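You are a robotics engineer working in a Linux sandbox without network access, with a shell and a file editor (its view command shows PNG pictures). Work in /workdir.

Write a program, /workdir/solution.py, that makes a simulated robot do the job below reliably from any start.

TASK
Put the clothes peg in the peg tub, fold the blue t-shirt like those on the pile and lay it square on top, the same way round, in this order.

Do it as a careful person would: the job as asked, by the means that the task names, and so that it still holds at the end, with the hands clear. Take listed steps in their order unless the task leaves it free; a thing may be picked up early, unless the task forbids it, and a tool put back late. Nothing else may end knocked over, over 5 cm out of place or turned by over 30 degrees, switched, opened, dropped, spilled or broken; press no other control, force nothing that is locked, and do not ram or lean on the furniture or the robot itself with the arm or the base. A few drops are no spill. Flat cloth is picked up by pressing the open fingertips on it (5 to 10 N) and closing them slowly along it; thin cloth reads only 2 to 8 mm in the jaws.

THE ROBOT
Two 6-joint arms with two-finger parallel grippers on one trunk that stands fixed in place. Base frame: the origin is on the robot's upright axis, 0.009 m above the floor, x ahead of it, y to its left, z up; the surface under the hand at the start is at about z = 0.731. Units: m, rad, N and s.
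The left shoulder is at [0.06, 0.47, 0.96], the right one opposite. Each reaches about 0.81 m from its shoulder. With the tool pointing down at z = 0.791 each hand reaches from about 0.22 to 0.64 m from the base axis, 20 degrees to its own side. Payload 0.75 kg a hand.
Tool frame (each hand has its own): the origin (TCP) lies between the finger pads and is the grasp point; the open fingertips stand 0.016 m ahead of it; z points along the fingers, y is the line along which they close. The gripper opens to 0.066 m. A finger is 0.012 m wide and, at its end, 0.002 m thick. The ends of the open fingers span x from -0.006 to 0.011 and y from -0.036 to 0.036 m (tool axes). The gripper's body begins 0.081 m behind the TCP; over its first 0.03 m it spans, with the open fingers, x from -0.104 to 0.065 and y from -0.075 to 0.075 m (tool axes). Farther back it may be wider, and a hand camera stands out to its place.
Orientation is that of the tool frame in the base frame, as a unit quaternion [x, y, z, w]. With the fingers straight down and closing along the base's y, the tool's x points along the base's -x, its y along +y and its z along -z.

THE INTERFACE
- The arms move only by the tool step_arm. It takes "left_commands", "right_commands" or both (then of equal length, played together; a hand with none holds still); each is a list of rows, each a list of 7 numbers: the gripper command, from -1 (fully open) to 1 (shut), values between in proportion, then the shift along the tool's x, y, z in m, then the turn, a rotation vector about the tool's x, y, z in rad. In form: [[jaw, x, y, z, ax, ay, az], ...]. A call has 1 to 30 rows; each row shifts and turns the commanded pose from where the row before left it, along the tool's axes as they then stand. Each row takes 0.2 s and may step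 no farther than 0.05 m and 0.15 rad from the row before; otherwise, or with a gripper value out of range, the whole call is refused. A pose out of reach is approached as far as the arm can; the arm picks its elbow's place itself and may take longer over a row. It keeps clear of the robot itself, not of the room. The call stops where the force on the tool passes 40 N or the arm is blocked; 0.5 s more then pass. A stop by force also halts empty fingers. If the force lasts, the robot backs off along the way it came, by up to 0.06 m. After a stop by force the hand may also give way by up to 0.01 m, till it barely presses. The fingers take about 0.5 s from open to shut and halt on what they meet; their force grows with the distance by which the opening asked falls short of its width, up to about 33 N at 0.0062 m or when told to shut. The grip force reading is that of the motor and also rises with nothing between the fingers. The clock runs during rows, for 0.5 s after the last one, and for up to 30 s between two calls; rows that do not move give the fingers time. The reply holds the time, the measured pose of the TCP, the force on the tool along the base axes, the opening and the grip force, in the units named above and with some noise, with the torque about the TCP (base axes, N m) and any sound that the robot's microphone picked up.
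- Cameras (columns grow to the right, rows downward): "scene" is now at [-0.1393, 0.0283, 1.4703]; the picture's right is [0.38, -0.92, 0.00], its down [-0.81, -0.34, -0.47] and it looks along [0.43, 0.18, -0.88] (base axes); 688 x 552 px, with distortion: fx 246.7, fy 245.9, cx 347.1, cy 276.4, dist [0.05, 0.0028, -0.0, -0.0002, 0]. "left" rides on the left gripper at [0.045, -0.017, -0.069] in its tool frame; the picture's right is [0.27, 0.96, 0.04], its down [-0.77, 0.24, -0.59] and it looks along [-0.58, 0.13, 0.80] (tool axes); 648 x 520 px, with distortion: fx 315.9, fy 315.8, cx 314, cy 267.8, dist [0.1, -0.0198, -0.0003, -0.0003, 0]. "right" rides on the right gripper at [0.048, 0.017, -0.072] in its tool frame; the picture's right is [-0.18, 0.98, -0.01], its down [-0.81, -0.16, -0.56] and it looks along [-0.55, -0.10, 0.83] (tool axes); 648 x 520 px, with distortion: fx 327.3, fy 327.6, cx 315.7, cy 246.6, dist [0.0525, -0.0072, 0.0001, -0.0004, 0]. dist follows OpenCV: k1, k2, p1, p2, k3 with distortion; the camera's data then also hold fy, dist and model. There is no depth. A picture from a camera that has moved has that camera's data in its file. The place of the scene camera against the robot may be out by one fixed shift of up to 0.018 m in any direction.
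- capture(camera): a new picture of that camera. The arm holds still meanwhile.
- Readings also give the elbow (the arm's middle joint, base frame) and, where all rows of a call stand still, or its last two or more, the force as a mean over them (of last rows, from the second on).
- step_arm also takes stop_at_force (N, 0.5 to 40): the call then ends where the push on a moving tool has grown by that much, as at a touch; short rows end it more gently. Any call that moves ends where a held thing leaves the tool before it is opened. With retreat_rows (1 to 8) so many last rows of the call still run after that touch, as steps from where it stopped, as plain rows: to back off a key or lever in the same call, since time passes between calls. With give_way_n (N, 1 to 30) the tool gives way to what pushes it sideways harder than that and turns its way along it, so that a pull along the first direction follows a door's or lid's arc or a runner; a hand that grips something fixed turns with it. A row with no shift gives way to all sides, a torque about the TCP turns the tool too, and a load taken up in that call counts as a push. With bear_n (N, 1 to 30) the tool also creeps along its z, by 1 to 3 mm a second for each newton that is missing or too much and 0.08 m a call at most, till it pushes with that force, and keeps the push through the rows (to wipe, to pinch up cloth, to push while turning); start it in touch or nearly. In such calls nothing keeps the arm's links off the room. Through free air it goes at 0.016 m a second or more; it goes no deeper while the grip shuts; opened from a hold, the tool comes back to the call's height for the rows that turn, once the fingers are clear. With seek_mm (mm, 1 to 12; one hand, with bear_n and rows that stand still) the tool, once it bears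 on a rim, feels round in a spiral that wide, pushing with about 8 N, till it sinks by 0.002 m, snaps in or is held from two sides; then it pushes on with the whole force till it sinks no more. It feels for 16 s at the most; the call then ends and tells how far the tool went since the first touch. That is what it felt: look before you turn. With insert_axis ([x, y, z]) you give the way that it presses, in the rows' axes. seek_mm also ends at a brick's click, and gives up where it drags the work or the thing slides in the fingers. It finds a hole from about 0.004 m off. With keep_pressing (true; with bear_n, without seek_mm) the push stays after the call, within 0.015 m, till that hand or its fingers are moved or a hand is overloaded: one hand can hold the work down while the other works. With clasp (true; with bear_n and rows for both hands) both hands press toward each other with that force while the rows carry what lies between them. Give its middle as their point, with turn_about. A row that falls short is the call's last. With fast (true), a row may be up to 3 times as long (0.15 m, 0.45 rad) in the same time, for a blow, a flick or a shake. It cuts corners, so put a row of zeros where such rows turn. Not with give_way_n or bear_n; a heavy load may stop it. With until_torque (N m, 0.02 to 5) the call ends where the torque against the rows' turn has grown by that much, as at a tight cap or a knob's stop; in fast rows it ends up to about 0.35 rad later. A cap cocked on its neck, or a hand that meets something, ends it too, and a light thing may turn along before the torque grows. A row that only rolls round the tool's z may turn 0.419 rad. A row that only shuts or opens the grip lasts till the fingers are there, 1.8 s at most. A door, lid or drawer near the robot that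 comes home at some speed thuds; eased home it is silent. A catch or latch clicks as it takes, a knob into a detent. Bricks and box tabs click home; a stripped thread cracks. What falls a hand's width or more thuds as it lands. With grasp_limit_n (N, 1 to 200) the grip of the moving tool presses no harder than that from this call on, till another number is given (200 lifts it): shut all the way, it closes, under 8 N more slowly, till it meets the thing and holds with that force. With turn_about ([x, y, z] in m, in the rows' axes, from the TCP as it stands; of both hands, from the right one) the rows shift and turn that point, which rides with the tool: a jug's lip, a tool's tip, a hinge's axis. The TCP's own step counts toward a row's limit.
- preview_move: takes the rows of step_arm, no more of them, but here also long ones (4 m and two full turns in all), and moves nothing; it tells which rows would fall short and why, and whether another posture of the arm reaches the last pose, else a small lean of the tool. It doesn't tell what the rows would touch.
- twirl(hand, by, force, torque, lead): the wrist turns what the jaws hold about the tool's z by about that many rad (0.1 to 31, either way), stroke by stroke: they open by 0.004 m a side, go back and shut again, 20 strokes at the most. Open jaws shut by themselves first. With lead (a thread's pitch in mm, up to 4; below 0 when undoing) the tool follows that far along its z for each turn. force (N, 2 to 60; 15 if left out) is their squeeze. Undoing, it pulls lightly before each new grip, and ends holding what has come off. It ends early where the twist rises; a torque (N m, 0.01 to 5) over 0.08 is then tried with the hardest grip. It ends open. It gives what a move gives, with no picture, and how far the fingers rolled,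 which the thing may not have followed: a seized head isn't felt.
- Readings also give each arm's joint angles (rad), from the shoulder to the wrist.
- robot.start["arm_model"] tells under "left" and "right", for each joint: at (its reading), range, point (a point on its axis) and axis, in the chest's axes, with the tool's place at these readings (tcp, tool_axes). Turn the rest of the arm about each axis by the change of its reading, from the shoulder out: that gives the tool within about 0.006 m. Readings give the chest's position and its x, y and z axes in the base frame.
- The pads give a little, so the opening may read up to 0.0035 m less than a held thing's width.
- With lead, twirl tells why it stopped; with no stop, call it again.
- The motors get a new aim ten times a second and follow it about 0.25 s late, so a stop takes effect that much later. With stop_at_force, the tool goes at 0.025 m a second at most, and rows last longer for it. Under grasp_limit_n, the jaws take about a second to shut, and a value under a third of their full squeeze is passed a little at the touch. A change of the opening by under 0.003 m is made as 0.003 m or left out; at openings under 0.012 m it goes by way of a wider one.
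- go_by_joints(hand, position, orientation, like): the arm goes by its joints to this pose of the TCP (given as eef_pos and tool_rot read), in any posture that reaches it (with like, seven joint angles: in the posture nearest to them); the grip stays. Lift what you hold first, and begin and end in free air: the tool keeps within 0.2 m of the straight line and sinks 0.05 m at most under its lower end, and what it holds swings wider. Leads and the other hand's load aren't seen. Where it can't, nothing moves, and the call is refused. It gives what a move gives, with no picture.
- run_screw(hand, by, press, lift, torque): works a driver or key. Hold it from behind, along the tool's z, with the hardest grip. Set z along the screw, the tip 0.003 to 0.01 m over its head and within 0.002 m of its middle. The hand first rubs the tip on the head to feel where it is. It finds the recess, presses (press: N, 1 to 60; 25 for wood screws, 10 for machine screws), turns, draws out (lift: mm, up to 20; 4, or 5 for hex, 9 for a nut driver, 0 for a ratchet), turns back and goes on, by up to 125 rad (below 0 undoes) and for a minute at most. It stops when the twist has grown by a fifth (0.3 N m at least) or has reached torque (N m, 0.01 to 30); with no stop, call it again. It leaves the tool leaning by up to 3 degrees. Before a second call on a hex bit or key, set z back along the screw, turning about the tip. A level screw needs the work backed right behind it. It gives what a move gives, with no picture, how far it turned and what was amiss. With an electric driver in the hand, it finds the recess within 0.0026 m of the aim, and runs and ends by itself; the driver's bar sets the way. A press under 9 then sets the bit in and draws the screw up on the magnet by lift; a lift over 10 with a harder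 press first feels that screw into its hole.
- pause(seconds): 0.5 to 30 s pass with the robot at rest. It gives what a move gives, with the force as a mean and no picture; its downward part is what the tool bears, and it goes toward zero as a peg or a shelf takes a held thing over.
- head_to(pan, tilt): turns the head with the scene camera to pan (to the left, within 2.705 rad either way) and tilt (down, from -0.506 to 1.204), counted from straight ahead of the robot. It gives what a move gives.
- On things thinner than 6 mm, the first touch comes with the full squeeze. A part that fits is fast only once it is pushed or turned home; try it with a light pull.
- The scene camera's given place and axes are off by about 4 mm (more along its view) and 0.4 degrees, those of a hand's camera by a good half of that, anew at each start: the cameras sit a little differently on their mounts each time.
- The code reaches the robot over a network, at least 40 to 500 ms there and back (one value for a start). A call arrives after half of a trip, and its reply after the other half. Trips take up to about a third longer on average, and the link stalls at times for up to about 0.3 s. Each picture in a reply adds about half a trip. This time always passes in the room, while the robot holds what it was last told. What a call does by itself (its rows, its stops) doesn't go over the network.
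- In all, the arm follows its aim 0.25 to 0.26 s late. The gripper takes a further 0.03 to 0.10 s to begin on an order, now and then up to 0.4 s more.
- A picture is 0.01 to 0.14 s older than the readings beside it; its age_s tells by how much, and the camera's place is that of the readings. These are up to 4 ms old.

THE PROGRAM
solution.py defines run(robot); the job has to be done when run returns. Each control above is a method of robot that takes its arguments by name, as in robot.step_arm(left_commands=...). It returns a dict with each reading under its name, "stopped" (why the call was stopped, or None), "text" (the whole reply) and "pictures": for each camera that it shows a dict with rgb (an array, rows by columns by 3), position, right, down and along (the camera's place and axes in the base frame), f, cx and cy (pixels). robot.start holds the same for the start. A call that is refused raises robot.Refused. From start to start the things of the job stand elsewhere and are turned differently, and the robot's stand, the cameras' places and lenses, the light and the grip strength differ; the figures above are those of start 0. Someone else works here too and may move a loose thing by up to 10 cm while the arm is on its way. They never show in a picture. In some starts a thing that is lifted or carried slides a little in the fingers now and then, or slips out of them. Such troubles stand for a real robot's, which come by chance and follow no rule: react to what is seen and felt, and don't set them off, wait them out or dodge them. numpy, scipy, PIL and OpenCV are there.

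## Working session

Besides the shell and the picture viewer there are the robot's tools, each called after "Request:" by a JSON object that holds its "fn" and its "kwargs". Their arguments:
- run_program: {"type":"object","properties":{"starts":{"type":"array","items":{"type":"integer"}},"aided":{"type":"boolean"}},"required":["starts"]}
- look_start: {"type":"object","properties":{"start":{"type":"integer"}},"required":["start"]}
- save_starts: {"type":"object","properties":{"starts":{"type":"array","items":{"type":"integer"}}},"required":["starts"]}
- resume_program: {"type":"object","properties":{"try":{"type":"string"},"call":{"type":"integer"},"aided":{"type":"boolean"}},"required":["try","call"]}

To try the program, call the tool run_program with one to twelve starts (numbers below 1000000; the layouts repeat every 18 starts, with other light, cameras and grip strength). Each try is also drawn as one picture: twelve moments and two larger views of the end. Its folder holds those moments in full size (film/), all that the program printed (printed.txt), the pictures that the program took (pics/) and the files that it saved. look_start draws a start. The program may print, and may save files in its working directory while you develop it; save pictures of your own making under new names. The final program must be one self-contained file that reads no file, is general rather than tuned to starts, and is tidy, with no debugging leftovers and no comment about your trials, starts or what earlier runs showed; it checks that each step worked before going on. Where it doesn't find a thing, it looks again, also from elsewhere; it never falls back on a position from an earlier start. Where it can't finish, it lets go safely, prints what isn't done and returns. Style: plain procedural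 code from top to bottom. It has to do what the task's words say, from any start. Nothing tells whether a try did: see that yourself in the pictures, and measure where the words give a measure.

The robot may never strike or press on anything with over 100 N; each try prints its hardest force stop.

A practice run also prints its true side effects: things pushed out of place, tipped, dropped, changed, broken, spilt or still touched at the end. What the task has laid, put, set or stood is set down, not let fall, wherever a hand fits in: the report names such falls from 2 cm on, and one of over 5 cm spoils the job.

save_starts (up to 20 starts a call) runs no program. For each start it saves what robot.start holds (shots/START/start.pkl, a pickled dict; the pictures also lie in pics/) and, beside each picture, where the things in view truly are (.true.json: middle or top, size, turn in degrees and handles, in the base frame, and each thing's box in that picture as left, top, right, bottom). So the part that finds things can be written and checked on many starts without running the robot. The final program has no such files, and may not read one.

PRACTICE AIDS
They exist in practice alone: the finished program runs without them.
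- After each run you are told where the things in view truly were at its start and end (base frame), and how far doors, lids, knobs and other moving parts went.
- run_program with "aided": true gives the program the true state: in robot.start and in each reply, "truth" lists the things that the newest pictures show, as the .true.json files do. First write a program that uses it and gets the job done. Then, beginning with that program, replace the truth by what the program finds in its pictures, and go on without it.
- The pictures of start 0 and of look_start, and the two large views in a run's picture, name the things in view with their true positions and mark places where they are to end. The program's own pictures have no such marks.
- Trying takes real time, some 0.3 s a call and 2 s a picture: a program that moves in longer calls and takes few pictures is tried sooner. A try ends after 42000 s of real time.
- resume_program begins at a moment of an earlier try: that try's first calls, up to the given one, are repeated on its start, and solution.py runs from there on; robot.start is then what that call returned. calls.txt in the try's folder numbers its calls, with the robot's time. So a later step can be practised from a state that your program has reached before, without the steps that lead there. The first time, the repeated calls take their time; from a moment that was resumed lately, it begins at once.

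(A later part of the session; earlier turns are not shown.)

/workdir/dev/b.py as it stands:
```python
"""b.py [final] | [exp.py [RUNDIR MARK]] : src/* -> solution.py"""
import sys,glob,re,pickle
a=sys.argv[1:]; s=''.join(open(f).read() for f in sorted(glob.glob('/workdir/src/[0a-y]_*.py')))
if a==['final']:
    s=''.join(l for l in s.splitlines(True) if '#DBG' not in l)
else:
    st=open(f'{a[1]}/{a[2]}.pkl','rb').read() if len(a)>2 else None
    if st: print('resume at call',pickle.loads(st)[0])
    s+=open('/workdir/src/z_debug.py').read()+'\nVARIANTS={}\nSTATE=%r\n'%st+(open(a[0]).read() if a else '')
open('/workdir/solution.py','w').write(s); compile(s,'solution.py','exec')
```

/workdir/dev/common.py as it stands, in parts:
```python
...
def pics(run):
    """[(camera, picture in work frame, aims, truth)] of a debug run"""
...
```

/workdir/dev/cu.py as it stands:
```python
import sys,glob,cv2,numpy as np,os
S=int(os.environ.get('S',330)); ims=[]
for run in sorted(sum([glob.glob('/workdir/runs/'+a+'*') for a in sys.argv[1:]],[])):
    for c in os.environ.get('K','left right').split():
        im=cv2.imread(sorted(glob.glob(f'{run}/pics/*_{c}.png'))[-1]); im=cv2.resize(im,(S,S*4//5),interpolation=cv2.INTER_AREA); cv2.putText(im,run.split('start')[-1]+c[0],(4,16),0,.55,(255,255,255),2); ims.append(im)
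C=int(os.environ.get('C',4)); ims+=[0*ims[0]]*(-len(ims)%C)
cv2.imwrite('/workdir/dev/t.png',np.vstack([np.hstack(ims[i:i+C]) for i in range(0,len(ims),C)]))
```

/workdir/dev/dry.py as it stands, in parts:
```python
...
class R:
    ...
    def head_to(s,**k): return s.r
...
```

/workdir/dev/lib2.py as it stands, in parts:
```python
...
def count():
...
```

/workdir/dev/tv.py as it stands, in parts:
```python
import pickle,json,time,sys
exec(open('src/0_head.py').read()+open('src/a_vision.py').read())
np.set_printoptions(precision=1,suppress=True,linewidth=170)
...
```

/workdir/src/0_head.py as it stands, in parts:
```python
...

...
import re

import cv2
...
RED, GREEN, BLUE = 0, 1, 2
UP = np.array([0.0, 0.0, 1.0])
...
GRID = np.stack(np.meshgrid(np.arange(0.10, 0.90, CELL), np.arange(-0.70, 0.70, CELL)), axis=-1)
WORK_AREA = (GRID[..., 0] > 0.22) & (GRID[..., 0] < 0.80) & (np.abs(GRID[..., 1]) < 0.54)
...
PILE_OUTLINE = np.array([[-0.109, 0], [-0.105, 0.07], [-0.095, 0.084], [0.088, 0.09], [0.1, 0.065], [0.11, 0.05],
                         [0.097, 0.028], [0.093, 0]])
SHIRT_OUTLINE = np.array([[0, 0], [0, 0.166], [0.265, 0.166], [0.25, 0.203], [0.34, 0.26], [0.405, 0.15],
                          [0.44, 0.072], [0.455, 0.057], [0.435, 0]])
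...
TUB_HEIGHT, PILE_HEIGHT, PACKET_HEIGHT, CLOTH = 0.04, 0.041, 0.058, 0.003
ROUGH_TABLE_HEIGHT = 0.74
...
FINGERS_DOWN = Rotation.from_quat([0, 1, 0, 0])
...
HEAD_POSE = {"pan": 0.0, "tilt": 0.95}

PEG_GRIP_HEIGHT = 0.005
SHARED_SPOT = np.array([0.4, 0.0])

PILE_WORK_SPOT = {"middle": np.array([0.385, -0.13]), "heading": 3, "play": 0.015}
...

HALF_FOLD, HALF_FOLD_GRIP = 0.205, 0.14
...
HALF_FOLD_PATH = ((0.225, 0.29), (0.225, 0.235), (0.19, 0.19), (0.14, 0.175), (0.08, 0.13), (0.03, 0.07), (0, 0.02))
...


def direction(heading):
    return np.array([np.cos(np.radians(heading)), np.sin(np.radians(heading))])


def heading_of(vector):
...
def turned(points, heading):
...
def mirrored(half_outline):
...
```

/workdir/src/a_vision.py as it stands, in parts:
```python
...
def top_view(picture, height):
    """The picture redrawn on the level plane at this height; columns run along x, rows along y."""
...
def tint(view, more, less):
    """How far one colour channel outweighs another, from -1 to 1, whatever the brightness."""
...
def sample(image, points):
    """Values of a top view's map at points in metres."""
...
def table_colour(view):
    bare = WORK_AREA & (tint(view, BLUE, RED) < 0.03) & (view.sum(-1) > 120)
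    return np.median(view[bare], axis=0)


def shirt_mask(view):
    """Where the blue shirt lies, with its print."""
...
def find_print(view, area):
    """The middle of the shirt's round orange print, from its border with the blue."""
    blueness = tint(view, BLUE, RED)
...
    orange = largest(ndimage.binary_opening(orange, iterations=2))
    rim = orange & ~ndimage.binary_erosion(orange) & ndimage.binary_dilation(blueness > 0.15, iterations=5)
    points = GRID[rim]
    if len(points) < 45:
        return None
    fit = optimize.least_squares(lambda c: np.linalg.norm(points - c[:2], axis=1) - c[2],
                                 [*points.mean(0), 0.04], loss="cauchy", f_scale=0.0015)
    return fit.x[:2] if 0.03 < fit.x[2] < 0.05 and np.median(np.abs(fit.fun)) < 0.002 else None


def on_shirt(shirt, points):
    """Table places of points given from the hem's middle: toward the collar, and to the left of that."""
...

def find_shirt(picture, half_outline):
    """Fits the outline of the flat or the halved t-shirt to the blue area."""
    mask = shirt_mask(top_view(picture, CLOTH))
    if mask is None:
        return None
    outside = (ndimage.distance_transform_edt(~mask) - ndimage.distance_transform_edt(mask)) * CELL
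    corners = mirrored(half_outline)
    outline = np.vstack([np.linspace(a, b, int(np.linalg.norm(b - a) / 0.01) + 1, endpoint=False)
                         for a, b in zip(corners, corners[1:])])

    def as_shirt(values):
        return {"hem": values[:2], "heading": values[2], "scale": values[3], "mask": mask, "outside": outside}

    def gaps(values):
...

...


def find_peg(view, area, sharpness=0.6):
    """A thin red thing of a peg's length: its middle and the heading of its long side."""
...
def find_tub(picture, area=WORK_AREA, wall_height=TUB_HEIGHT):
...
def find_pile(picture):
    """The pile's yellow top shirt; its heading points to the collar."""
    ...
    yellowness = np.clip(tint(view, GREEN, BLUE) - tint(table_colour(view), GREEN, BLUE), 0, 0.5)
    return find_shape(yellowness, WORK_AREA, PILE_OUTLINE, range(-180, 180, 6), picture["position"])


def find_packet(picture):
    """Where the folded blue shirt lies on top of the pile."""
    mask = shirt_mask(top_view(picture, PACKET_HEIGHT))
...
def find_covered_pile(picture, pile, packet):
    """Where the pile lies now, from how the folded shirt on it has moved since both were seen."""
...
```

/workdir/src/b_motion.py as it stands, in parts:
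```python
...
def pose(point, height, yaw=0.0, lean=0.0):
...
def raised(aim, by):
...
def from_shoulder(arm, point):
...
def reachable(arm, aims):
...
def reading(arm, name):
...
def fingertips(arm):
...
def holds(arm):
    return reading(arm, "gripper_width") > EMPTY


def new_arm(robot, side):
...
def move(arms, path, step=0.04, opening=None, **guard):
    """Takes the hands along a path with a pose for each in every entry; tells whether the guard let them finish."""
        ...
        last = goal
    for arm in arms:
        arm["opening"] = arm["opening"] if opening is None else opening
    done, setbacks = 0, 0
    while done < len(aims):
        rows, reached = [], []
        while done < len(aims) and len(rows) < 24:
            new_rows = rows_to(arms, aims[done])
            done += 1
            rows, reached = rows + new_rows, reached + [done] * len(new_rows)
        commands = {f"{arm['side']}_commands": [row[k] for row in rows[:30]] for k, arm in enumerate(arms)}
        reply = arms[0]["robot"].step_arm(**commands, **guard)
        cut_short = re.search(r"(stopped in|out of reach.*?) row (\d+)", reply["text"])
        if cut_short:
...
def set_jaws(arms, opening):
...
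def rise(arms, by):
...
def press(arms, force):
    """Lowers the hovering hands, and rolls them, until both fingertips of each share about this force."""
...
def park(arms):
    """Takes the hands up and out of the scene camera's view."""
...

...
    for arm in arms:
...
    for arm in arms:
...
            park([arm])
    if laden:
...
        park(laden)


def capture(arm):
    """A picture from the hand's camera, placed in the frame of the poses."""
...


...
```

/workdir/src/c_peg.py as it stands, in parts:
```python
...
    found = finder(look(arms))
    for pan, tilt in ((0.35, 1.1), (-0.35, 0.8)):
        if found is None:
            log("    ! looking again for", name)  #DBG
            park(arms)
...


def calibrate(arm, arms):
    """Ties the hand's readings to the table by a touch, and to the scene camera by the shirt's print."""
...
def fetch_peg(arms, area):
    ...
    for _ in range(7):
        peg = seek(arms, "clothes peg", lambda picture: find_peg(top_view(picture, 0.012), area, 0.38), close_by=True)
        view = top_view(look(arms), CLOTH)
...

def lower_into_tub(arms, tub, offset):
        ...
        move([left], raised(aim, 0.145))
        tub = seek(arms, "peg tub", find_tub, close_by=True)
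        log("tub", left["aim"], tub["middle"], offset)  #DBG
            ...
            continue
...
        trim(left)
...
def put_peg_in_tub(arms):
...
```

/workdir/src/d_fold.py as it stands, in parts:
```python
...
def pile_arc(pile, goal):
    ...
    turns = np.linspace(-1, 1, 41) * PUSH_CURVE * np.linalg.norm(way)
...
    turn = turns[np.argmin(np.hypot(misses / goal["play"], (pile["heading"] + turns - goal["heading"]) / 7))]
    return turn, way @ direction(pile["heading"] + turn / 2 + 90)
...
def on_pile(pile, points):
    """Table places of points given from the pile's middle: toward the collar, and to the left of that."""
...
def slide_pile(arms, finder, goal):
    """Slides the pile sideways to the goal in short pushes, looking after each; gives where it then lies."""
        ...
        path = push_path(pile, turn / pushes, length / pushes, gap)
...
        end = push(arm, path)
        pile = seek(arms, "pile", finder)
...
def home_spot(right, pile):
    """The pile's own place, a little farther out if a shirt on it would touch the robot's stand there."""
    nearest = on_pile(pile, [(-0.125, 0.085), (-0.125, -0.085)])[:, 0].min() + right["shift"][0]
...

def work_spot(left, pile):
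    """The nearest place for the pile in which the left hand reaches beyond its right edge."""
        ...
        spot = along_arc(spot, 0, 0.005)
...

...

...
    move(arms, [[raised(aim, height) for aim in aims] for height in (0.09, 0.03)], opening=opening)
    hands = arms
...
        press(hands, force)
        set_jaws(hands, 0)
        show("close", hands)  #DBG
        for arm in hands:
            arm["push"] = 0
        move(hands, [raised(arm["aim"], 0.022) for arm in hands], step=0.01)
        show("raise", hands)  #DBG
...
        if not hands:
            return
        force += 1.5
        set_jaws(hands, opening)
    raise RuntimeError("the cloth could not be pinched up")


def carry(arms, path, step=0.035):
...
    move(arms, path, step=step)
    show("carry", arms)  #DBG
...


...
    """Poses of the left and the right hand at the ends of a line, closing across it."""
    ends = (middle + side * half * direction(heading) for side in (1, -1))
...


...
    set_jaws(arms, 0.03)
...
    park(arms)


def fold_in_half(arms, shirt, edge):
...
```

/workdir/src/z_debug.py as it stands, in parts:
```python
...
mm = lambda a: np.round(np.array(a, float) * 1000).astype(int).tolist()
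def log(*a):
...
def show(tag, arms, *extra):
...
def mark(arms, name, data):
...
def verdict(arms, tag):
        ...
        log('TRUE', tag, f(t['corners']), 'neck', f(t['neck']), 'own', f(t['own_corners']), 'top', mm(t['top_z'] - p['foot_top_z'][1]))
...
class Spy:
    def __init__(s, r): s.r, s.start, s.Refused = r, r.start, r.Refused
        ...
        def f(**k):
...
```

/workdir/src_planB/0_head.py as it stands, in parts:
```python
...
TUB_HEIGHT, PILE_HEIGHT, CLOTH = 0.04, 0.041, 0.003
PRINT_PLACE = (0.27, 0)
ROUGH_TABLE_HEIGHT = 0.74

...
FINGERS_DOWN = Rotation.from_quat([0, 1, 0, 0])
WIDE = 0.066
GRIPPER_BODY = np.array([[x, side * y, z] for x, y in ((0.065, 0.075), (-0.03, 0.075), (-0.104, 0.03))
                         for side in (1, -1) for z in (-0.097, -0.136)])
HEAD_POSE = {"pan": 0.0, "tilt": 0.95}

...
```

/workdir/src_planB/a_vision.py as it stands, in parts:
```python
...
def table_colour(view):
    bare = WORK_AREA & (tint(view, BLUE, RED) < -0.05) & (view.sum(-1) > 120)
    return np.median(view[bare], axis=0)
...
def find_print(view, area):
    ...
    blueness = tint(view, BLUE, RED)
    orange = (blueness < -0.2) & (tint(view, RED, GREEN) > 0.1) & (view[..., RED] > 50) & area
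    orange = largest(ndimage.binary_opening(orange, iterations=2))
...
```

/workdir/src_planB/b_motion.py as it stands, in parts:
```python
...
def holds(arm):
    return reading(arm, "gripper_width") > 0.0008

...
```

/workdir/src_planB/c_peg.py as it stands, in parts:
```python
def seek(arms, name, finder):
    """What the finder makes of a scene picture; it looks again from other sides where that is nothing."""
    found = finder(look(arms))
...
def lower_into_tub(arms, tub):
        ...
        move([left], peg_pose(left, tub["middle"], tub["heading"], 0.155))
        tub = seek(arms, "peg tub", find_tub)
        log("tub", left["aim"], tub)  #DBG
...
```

```bash
cd /workdir; cp -r src /tmp/src_029; python3 - <<'E'
import re
def sub(f,a,b,n=1):
    s=open('src/'+f).read(); assert s.count(a)>=1,(f,a); open('src/'+f,'w').write(s.replace(a,b) if n==0 else s.replace(a,b,n))
# ---- constants
s=open('src/0_head.py').read()
i,j=s.index('PEG_GRIP_HEIGHT'),s.index('\n\ndef direction')
s=s[:i]+'''PEG_GRIP_HEIGHT = 0.005
SHARED_SPOT = np.array([0.4, 0.0])

PILE_WORK_SPOT = {"middle": np.array([0.385, -0.13]), "heading": 3}
WORK_REACH, STAND_CLEARANCE = 0.78, 0.197
PUSH_HEIGHT, PUSH_LEAN, PUSH_REACH, LONGEST_PUSH = 0.007, 17, 0.665, 0.12
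PUSH_CURVE, PUSH_DRIFT, PILE_SIDE_NORMAL = 70, 0.03, 88

HALF_FOLD, HALF_FOLD_GRIP = 0.205, 0.14
# The held fold's way down: how far left of its last place, and how high.
HALF_FOLD_PATH = ((0.225, 0.29), (0.225, 0.235), (0.19, 0.19), (0.14, 0.175), (0.08, 0.13), (0.03, 0.07), (0, 0.02))
SIDE_FOLD_GRIPS = ((0.388, 0.098), (0.241, 0.1))
FOUR_LAYERS, TAUT_LAG = 0.0059, 0.013
# The held fold's way over the pile: along it, to its left, above it, the fold's turn and its slope in degrees.
SIDE_FOLD_PATH = ((-0.022, 0.075, 0.37, 3, 4), (-0.022, 0.06, 0.32, 3, 4), (0.003, -0.035, 0.225, 4, 4),
                  (0.01, -0.121, 0.173, 6, 12), (0.003, -0.046, 0.141, 4, 9), (-0.005, 0.02, 0.078, 2, 5),
                  (-0.005, 0.059, 0.026, 2, 0))
'''+s[j:]
s=s.replace('PRINT_PLACE = (0.27, 0)\n','')
open('src/0_head.py','w').write(s)
# ---- vision
sub('a_vision.py','(tint(view, BLUE, RED) < -0.05) & (view.sum(-1) > 120)','(tint(view, BLUE, RED) < 0.03) & (view.sum(-1) > 120)')
sub('a_vision.py','(tint(view, RED, GREEN) > 0.1) & (view[..., RED] > 50) & area','(tint(view, RED, GREEN) > 0.1 * (view[..., RED] < 245)) & (view[..., RED] > 50) & area')
sub('a_vision.py','''picture["position"])



def find_packet''','''picture["position"])


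def find_packet''')
# ---- seek
sub('c_peg.py','''def seek(arms, name, finder):
    """What the finder makes of a scene picture; it looks again from other sides where that is nothing."""''','''def seek(arms, name, finder, close_by=False):
    """What the finder makes of a scene picture; failing that, of other views, and of close ones from the hands."""''')
sub('c_peg.py','''    if found is None:
        raise RuntimeError(f"the {name}''','''    for arm in arms:
        if found is None and close_by:
            for side in np.arange(0.42, 0.05, -0.08):
                move([arm], pose((0.5, side * arm["sign"]), 0.2, -90 * arm["sign"]))
                found = finder(capture(arm))
                if found is not None:
                    break
            log("    ! by hand", side, found)  #DBG
            park([arm])
    if found is None:
        raise RuntimeError(f"the {name}''')
sub('c_peg.py','seek(arms, "peg tub", find_tub)','seek(arms, "peg tub", find_tub, close_by=True)',0)
sub('c_peg.py','find_peg(top_view(picture, 0.012), area, 0.38))','find_peg(top_view(picture, 0.012), area, 0.38), close_by=True)')
sub('c_peg.py','''        move([left], raised(aim, TUB_HEIGHT + 0.012))''','''        move([left], [raised(aim, 0.145), raised(aim, TUB_HEIGHT + 0.012)])''')
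# ---- pile
sub('d_fold.py','misses = way @ direction(pile["heading"] + turns / 2)\n','misses = way @ direction(pile["heading"] + turns / 2) - PUSH_DRIFT * np.linalg.norm(way)\n')
sub('d_fold.py','np.hypot(misses / 0.015, (pile["heading"] + turns - goal["heading"]) / 7)','np.hypot(misses / goal["play"], (pile["heading"] + turns - goal["heading"]) / 7)')
sub('0_head.py','"heading": 3}','"heading": 3, "play": 0.015}')
sub('d_fold.py','''        arm = right if length > 0 or reachable(right, path[0] + [0, 0.02, 0, 0, 0, 0]) else left
''','''        beyond_right = length < 0 and not reachable(right, path[0] + [0, 0.02, 0, 0, 0, 0])
        arm = left if beyond_right and np.linalg.norm(from_shoulder(left, path[0])) < PUSH_REACH + 0.008 else right
''')
sub('d_fold.py','''    return {**pile, "middle": pile["middle"] + [np.clip(STAND_CLEARANCE - nearest, 0, 0.024), 0], "leeway": (-0.03, 0.015)}''','''    middle = pile["middle"] + [np.clip(STAND_CLEARANCE - nearest, 0, 0.02), 0]
    return {"middle": middle, "heading": pile["heading"], "play": 0.007, "leeway": (-0.025, 0.015)}''')
sub('d_fold.py','''    return {**spot, "leeway": (-0.015, 0.1)}''','''    return {**PILE_WORK_SPOT, **spot, "leeway": (-0.015, 0.1)}''')
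s=open('src/d_fold.py').read()
s=s[:s.index('def pinch(')]+'''def pinch(arms, aims, opening, force, thickness):
    """Presses the open fingertips on the cloth and closes them, trying again where they get less than this thickness."""
    move(arms, [[raised(aim, height) for aim in aims] for height in (0.09, 0.03)], opening=opening)
    hands = arms
    for enough in (thickness, thickness, EMPTY, EMPTY):
        press(hands, force)
        set_jaws(hands, 0)
        show("close", hands)  #DBG
        for arm in hands:
            arm["push"] = 0
        move(hands, [raised(arm["aim"], 0.022) for arm in hands], step=0.01)
        show("raise", hands)  #DBG
        hands = [arm for arm in hands if reading(arm, "gripper_width") <= enough]
        if not hands:
            return
        force += 1.5
        set_jaws(hands, opening)
    raise RuntimeError("the cloth could not be pinched up")


def carry(arms, path, step=0.035):
    """Takes the held cloth along a path; tells whether both hands still have it."""
    move(arms, path, step=step)
    show("carry", arms)  #DBG
    return all(holds(arm) for arm in arms)


def hands_on_line(middle, half, height, heading, leans=(0, 0)):
    """Poses of the left and the right hand at the ends of a line, closing across it."""
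    ends = (middle + side * half * direction(heading) for side in (1, -1))
    return np.array([pose(end, height, heading, lean) for end, lean in zip(ends, leans)])


def let_go(arms, spread):
    set_jaws(arms, 0.03)
    apart = spread * direction(arms[0]["aim"][3])
    move(arms, [arm["aim"] + [*(arm["sign"] * apart), 0.08, 0, 0, 0] for arm in arms], step=0.025)
    park(arms)


def fold_in_half(arms, shirt, edge):
    """Lifts the shirt by its middle, turns it a quarter round and lays it down with the collar half on top."""
    middle, heading, half = on_shirt(shirt, (HALF_FOLD, 0)), shirt["heading"] - 90, HALF_FOLD_GRIP
    move(arms, hands_on_line(middle, half + 0.03, 0.18, heading))
    pinch(arms, hands_on_line(middle, half, 0, heading), 0.045, 9, EMPTY)
    half += 0.002
    way_up = [hands_on_line(middle, half, 0.29, heading), hands_on_line(edge + [0, 0.1], half, 0.3, 20)]
    way_down = [hands_on_line(edge + [0, back], half, height, 0) for back, height in HALF_FOLD_PATH]
    if not (carry(arms, way_up + way_down[:1]) and carry(arms, way_down[1:], 0.025)):
        return False
    let_go(arms, 0)
    return True


def over_pile(pile, half, along, across, height, turn, slope):
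    level, climb = half * direction(slope)
    poses = hands_on_line(on_pile(pile, (along, across)), level, PILE_HEIGHT + height, pile["heading"] + turn, (0, 28))
    return [raised(poses[0], -climb), raised(poses[1], climb)]


def fold_sides_onto_pile(arms, shirt, pile):
    """Hangs the halved shirt from a side's fold line and lays it to and fro on the pile, so both sides end below."""
    at_shoulder, at_fold = on_shirt(shirt, SIDE_FOLD_GRIPS)
    middle, heading = (at_shoulder + at_fold) / 2, heading_of(at_shoulder - at_fold)
    half, stretch = np.linalg.norm(at_shoulder - at_fold) / 2, 0.006
    move(arms, hands_on_line(middle, half + 0.05, 0.18, heading, (-5, 22)))
    pinch(arms, hands_on_line(middle, half, 0, heading, (-5, 22)), 0.06, 11, FOUR_LAYERS)
    way_up = [hands_on_line(middle, half, 0.06, heading, (-5, 22)),
              hands_on_line(middle + [0.04, -0.01], half, 0.26, heading, (0, 28)),
              hands_on_line(middle + [0.07, -0.04], half, 0.41, 65, (0, 30))]
    if not carry(arms, way_up):
        return False
    for place in SIDE_FOLD_PATH:
        if not carry(arms, over_pile(pile, half + stretch, *place), 0.025):
            return False
        # A taut fold line holds the soft arms back a little.
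        lag = 2 * (half + stretch) - np.linalg.norm(fingertips(arms[0]) - fingertips(arms[1]))
        log("lag", mm(stretch), mm(lag))  #DBG
        stretch = np.clip(stretch + 0.35 * (TAUT_LAG - lag), -0.005, 0.022)
    verdict(arms, "held")  #DBG
    let_go(arms, 0.02)
    return True


def make_fold(arms, outline, heading, fold, target):
    """Makes a fold in the shirt, which has to lie with this outline and about this heading; again if it slips."""
    def finder(picture):
        shirt = find_shirt(picture, outline)
        return shirt if shirt and shirt["match"] > 0.3 and abs(shirt["heading"] - heading) < 40 else None

    for _ in range(3):
        shirt = seek(arms, "smoothly lying t-shirt", finder)
        log("shirt" if heading > 100 else "halved", on_shirt(shirt, (0.435, 0)), *(round(shirt[k], 2) for k in ("heading", "scale", "match")), target, [a["shift"] for a in arms])  #DBG
        if fold(arms, shirt, target):
            return
        log("    ! slipped")  #DBG
        set_down(arms)
    raise RuntimeError("the t-shirt kept slipping out of the fingers")


def packet_misfit(packet, pile):
    """By how much the folded shirt's worst edge misses the pile's."""
    edges = np.percentile(turned(GRID[packet] - pile["middle"], -pile["heading"]), [0.3, 99.7], axis=0)
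    log("edges", mm(edges))  #DBG
    return np.abs(np.abs(edges) - PILE_SIZE / 2).max()


def fold_shirt_onto_pile(arms):
    """Only the right hand reaches the pile's place, so the pile is slid between the hands for the last fold."""
    pile = seek(arms, "pile", find_pile)
    spot, home = work_spot(arms[0], pile), home_spot(arms[1], pile)
    edge = np.array([0.4, on_pile(spot, mirrored(PILE_OUTLINE))[:, 1].max() + 0.04])
    make_fold(arms, SHIRT_OUTLINE, 180, fold_in_half, edge)
    try:
        pile = slide_pile(arms, find_pile, spot)
        mark(arms, "half", (home, pile))  #DBG
        make_fold(arms, HALVED_OUTLINE, 90, fold_sides_onto_pile, pile)
    except RuntimeError:
        set_down(arms)
        slide_pile(arms, find_pile, home)
        raise
    verdict(arms, 'laid')  #DBG
    mark(arms, "laid", (home, pile))  #DBG
    packet = seek(arms, "folded t-shirt", find_packet)
    side_views(arms, pile)  #DBG
    slide_pile(arms, lambda picture: find_covered_pile(picture, pile, packet), home)
    verdict(arms, 'end')  #DBG
    if packet_misfit(packet, pile) > 0.025:
        raise RuntimeError("the folded t-shirt does not lie square on the pile")


def run(robot):
    arms = [new_arm(robot, "left"), new_arm(robot, "right")]
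    to_do = ["putting the peg in the tub", "folding the t-shirt neatly onto the pile"]
    try:
        robot.head_to(**HEAD_POSE)
        park(arms)
        for arm in arms[::-1]:
            calibrate(arm, arms)
            park([arm])
        put_peg_in_tub(arms)
        to_do.pop(0)
        mark(arms, "peg", None)  #DBG
        fold_shirt_onto_pile(arms)
    except (RuntimeError, robot.Refused) as trouble:
        print(f"Not done: {' and '.join(to_do)} ({trouble}).")
        log("FAILED", trouble)  #DBG
        with contextlib.suppress(RuntimeError, robot.Refused):
            set_down(arms)
'''
open('src/d_fold.py','w').write(s)
sub('0_head.py','import re\n','import contextlib\nimport re\n')
sub('0_head.py','WIDE = 0.066','WIDE, EMPTY = 0.066, 0.0008')
sub('0_head.py','''GRIPPER_BODY = np.array([[x, side * y, z] for x, y in ((0.065, 0.075), (-0.03, 0.075), (-0.104, 0.03))
                         for side in (1, -1) for z in (-0.097, -0.136)])
''','')
sub('0_head.py','TUB_HEIGHT, PILE_HEIGHT','''HALVED_OUTLINE = np.array([[0.211, 0], [0.211, 0.16], [0.25, 0.166], [0.265, 0.2], [0.31, 0.21], [0.36, 0.166],
                           [0.41, 0.164], [0.41, 0.135], *SHIRT_OUTLINE[-3:]])
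PILE_SIZE = np.array([0.229, 0.189])
TUB_HEIGHT, PILE_HEIGHT''')
s=open('src/a_vision.py').read(); i,j=s.index('def halved_outline'),s.index('def find_shirt'); open('src/a_vision.py','w').write(s[:i]+s[j:])
sub('b_motion.py','"gripper_width") > 0.0008','"gripper_width") > EMPTY')
sub('b_motion.py','''def capture(arm):''','''def set_down(arms):
    """Lowers whatever the hands hold until it rests, lets go and clears the hands."""
    for arm in arms:
        arm["push"], arm["aim"] = 0, np.append(fingertips(arm), arm["aim"][3:])
    laden = [arm for arm in arms if arm["opening"] == 0 and holds(arm)]
    for arm in arms:
        if not (arm["opening"] == 0 and holds(arm)):
            rise([arm], max(0, 0.15 - arm["aim"][2]))
            park([arm])
    if laden:
        move(laden, [raised(arm["aim"], 0.012 - arm["aim"][2]) for arm in laden], stop_at_force=10)
        set_jaws(laden, 0.04)
        rise(laden, 0.12)
        park(laden)


def capture(arm):''')
sub('z_debug.py','class Spy:','''def side_views(arms, pile):
    if not globals().get('SIDE', True): return
    for a, (al, ac), yaw in zip(arms, ((0.0, 0.17), (0.0, -0.17)), (-90, 90)):
        p = pose(on_pile(pile, (al, ac)), 0.1, pile['heading'] + yaw, 38)
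        move([a], [raised(p, .08), p], opening=WIDE); capture(a); rise([a], .08); park([a])
class Spy:''')
E
sed -i 's/halved_outline()/HALVED_OUTLINE/g' dev/*.py /tmp/be.py; grep -n "A_IN\|B_IN\|GRIPPER_BODY\|PRINT_PLACE" dev/{h,v,m,hd}.py src/*.py; cat dev/g.sh; echo "" > /tmp/x.py; cat /tmp/e.py /tmp/x.py > /tmp/y.py; python3 dev/b.py /tmp/y.py; python3 dev/dry.py runs/019_start121 | cut -c1-150 | tail -22
```

```text
dev/h.py:10:    for q in f(on_shirt(s,[(2*HALF_FOLD-A_IN,A_ACROSS),(HALF_FOLD+B_IN,B_ACROSS)])): cv2.circle(im,tuple(int(x) for x in q),2,(255,0,0),-1)
for d in runs/$1*; do echo -n "${d##*start} "; sed -n '/mark half/,$p' $d/log.txt | grep -E ' (raise|carry) ' | sed -E 's/ *[0-9]+ (..).* t *[0-9]+ (.) .* w /\2/' | tr '\n' ' ' | awk '{printf "%s %s > %s %s ", $1,$2,$(NF-1),$NF}'; grep '^lag' $d/log.txt | awk '{printf "%s/%s ",$2,$3}'; echo; done
Not done: folding the t-shirt neatly onto the pile (the pile could not be slid to its place).
variant None
cal right 0.74 [0.368 0.068] [0.368 0.068]
cal left 0.74 [0.368 0.068] [0.368 0.068]
inside None [-8, -4]
tub [0.44  0.368 0.154 8.    0.    0.   ] [0.448 0.372] [-0.008 -0.004]
mark peg 37 t 44.7 wall 2
shirt [0.209 0.067] 179.76 0.98 0.68 [0.4   0.032] [array([0.  , 0.  , 0.74]), array([0.  , 0.  , 0.74])]
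PILE seen [324, -320] -4
PILE seen [324, -320] -4
PILE seen [324, -320] -4
PILE seen [324, -320] -4
PILE seen [324, -320] -4
PILE seen [324, -320] -4
PILE seen [324, -320] -4
PILE seen [324, -320] -4
PILE seen [324, -320] -4
PILE seen [324, -320] -4
PILE seen [324, -320] -4
FAILED the pile could not be slid to its place
end wall 18
```

```bash
cd /workdir; sed -i 's/\[(2\*HALF_FOLD-A_IN,A_ACROSS),(HALF_FOLD+B_IN,B_ACROSS)\]/SIDE_FOLD_GRIPS/' dev/h.py
cat > /tmp/s.py <<'E'
exec(open('/workdir/dev/common.py').read())
for run in sorted(glob.glob('/workdir/runs/02[6-9]*'))[::-1][:40:3]:
    P=pics(run); c,p,_,T=P[0]; p['position']=p['position']+UP*(.74-T['folded white t-shirt']['foot_top_z'][0]); v=top_view(p,CLOTH); m=shirt_mask(v)
    e=lambda f,n:None if f is None else (np.int32((f['middle']-T[n]['centre'][:2])*1000).tolist(),round(f.get('match',0),2))
    s=find_shirt(p,SHIRT_OUTLINE); tub=find_tub(p)
    print(run[-3:],np.int32(table_colour(v)),np.round(find_print(v,m),3),round(s['match'],2),round(s['heading']),e(find_pile(p),'folded yellow t-shirt'),e(tub,'peg tub'),e(find_peg(top_view(p,.012),WORK_AREA,.38),'clothes peg'))
E
python3 /tmp/s.py; python3 dev/b.py /tmp/x.py
```

```text
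Traceback (most recent call last):
  File "/tmp/s.py", line 6, in <module>
    print(run[-3:],np.int32(table_colour(v)),np.round(find_print(v,m),3),round(s['match'],2),round(s['heading']),e(find_pile(p),'folded yellow t-shirt'),e(tub,'peg tub'),e(find_peg(top_view(p,.012),WORK_AREA,.38),'clothes peg'))
                                             ~~~~~~~~^^^^^^^^^^^^^^^^^^^
TypeError: unsupported operand type(s) for *: 'NoneType' and 'float'
```

```bash
cd /workdir; cat > /tmp/s2.py <<'E'
exec(open('/workdir/dev/common.py').read())
P=pics('/workdir/runs/029_start341'); c,p,_,T=P[0]; v=top_view(p,CLOTH); m=shirt_mask(v); print(table_colour(v),m.sum()*4e-6)
for y in np.arange(.02,.075,.003): print(np.int32([sample(v[...,c],[[.39,y]])[0] for c in range(3)]),end=' ')
E
python3 /tmp/s2.py
```

```text
[255.14322 255.15924 254.41977] 0.14954399999999998
[253 255 121] [254 255 121] [254 255 121] [253 255 119] [254 255 120] [254 255 121] [255 255 123] [255 255 124] [254 255 124] [253 254 133] [247 253 159] [235 254 205] [201 250 231] [179 250 245] [172 254 253] [168 254 254] [165 253 253] [166 254 254] [166 255 255] 
```

```bash
cd /workdir; python3 - <<'E'
s=open('src/a_vision.py').read()
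a='''    orange = (blueness < -0.2) & (tint(view, RED, GREEN) > 0.1 * (view[..., RED] < 245)) & (view[..., RED] > 50) & area
'''
b='''    reddish = (tint(view, RED, GREEN) > 0.1) | (view[..., RED] > 245)
    orange = (blueness < -0.2) & reddish & (view[..., RED] > 50) & area
'''
assert a in s; s=s.replace(a,b).replace('ndimage.binary_dilation(blueness > 0.15, iterations=5)','ndimage.binary_dilation(blueness > 0.12, iterations=5)'); open('src/a_vision.py','w').write(s)
E
sed -i 's/np.round(find_print(v,m),3)/find_print(v,m) is not None/' /tmp/s.py; python3 /tmp/s.py; python3 dev/b.py /tmp/x.py
```

```text
341 [255 255 254] True 0.82 181 ([-8, -6], 0.92) None ([-14, -2], 0)
334 [181 136  95] True 0.82 179 ([-3, -7], 0.96) ([-3, 2], 0.89) ([-4, -1], 0)
330 [152 114  76] True 0.96 176 ([-14, -2], 0.96) ([-15, -6], 0.9) ([-19, -1], 0)
326 [182 145  93] True 0.97 181 ([-12, 1], 0.94) ([-7, -7], 0.91) ([-17, 0], 0)
323 [175 153 108] True 0.77 182 ([-10, 3], 0.97) ([-1, 1], 0.91) ([-13, 4], 0)
317 [187 164  87] True 0.8 176 ([5, -3], 0.9) ([10, 1], 0.92) ([-2, 1], 0)
312 [160 132  80] True 0.96 176 ([-10, 7], 0.94) ([-11, 0], 0.91) ([-17, 8], 0)
309 [171 139  91] True 0.65 184 ([-3, 0], 0.96) ([-2, 7], 0.94) ([-11, 5], 0)
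305 [220 186 145] True 0.8 182 ([-2, 3], 0.97) ([7, 7], 0.87) ([-5, 5], 0)
300 [164 143  75] True 0.86 183 ([-8, 1], 0.95) ([-4, -3], 0.94) ([-11, 0], 0)
294 [175 144 104] True 0.97 176 ([-4, -2], 0.96) ([6, 4], 0.9) ([-2, 1], 0)
290 [193 173 133] True 0.97 182 ([-6, 7], 0.96) ([-5, 6], 0.89) ([-11, 7], 0)
286 [230 160 117] True 0.82 181 ([-8, 0], 0.97) ([-6, -5], 0.92) ([-10, 0], 0)
281 [208 176 111] True 0.8 176 ([-7, -3], 0.92) ([4, 1], 0.92) ([-12, 1], 0)
```

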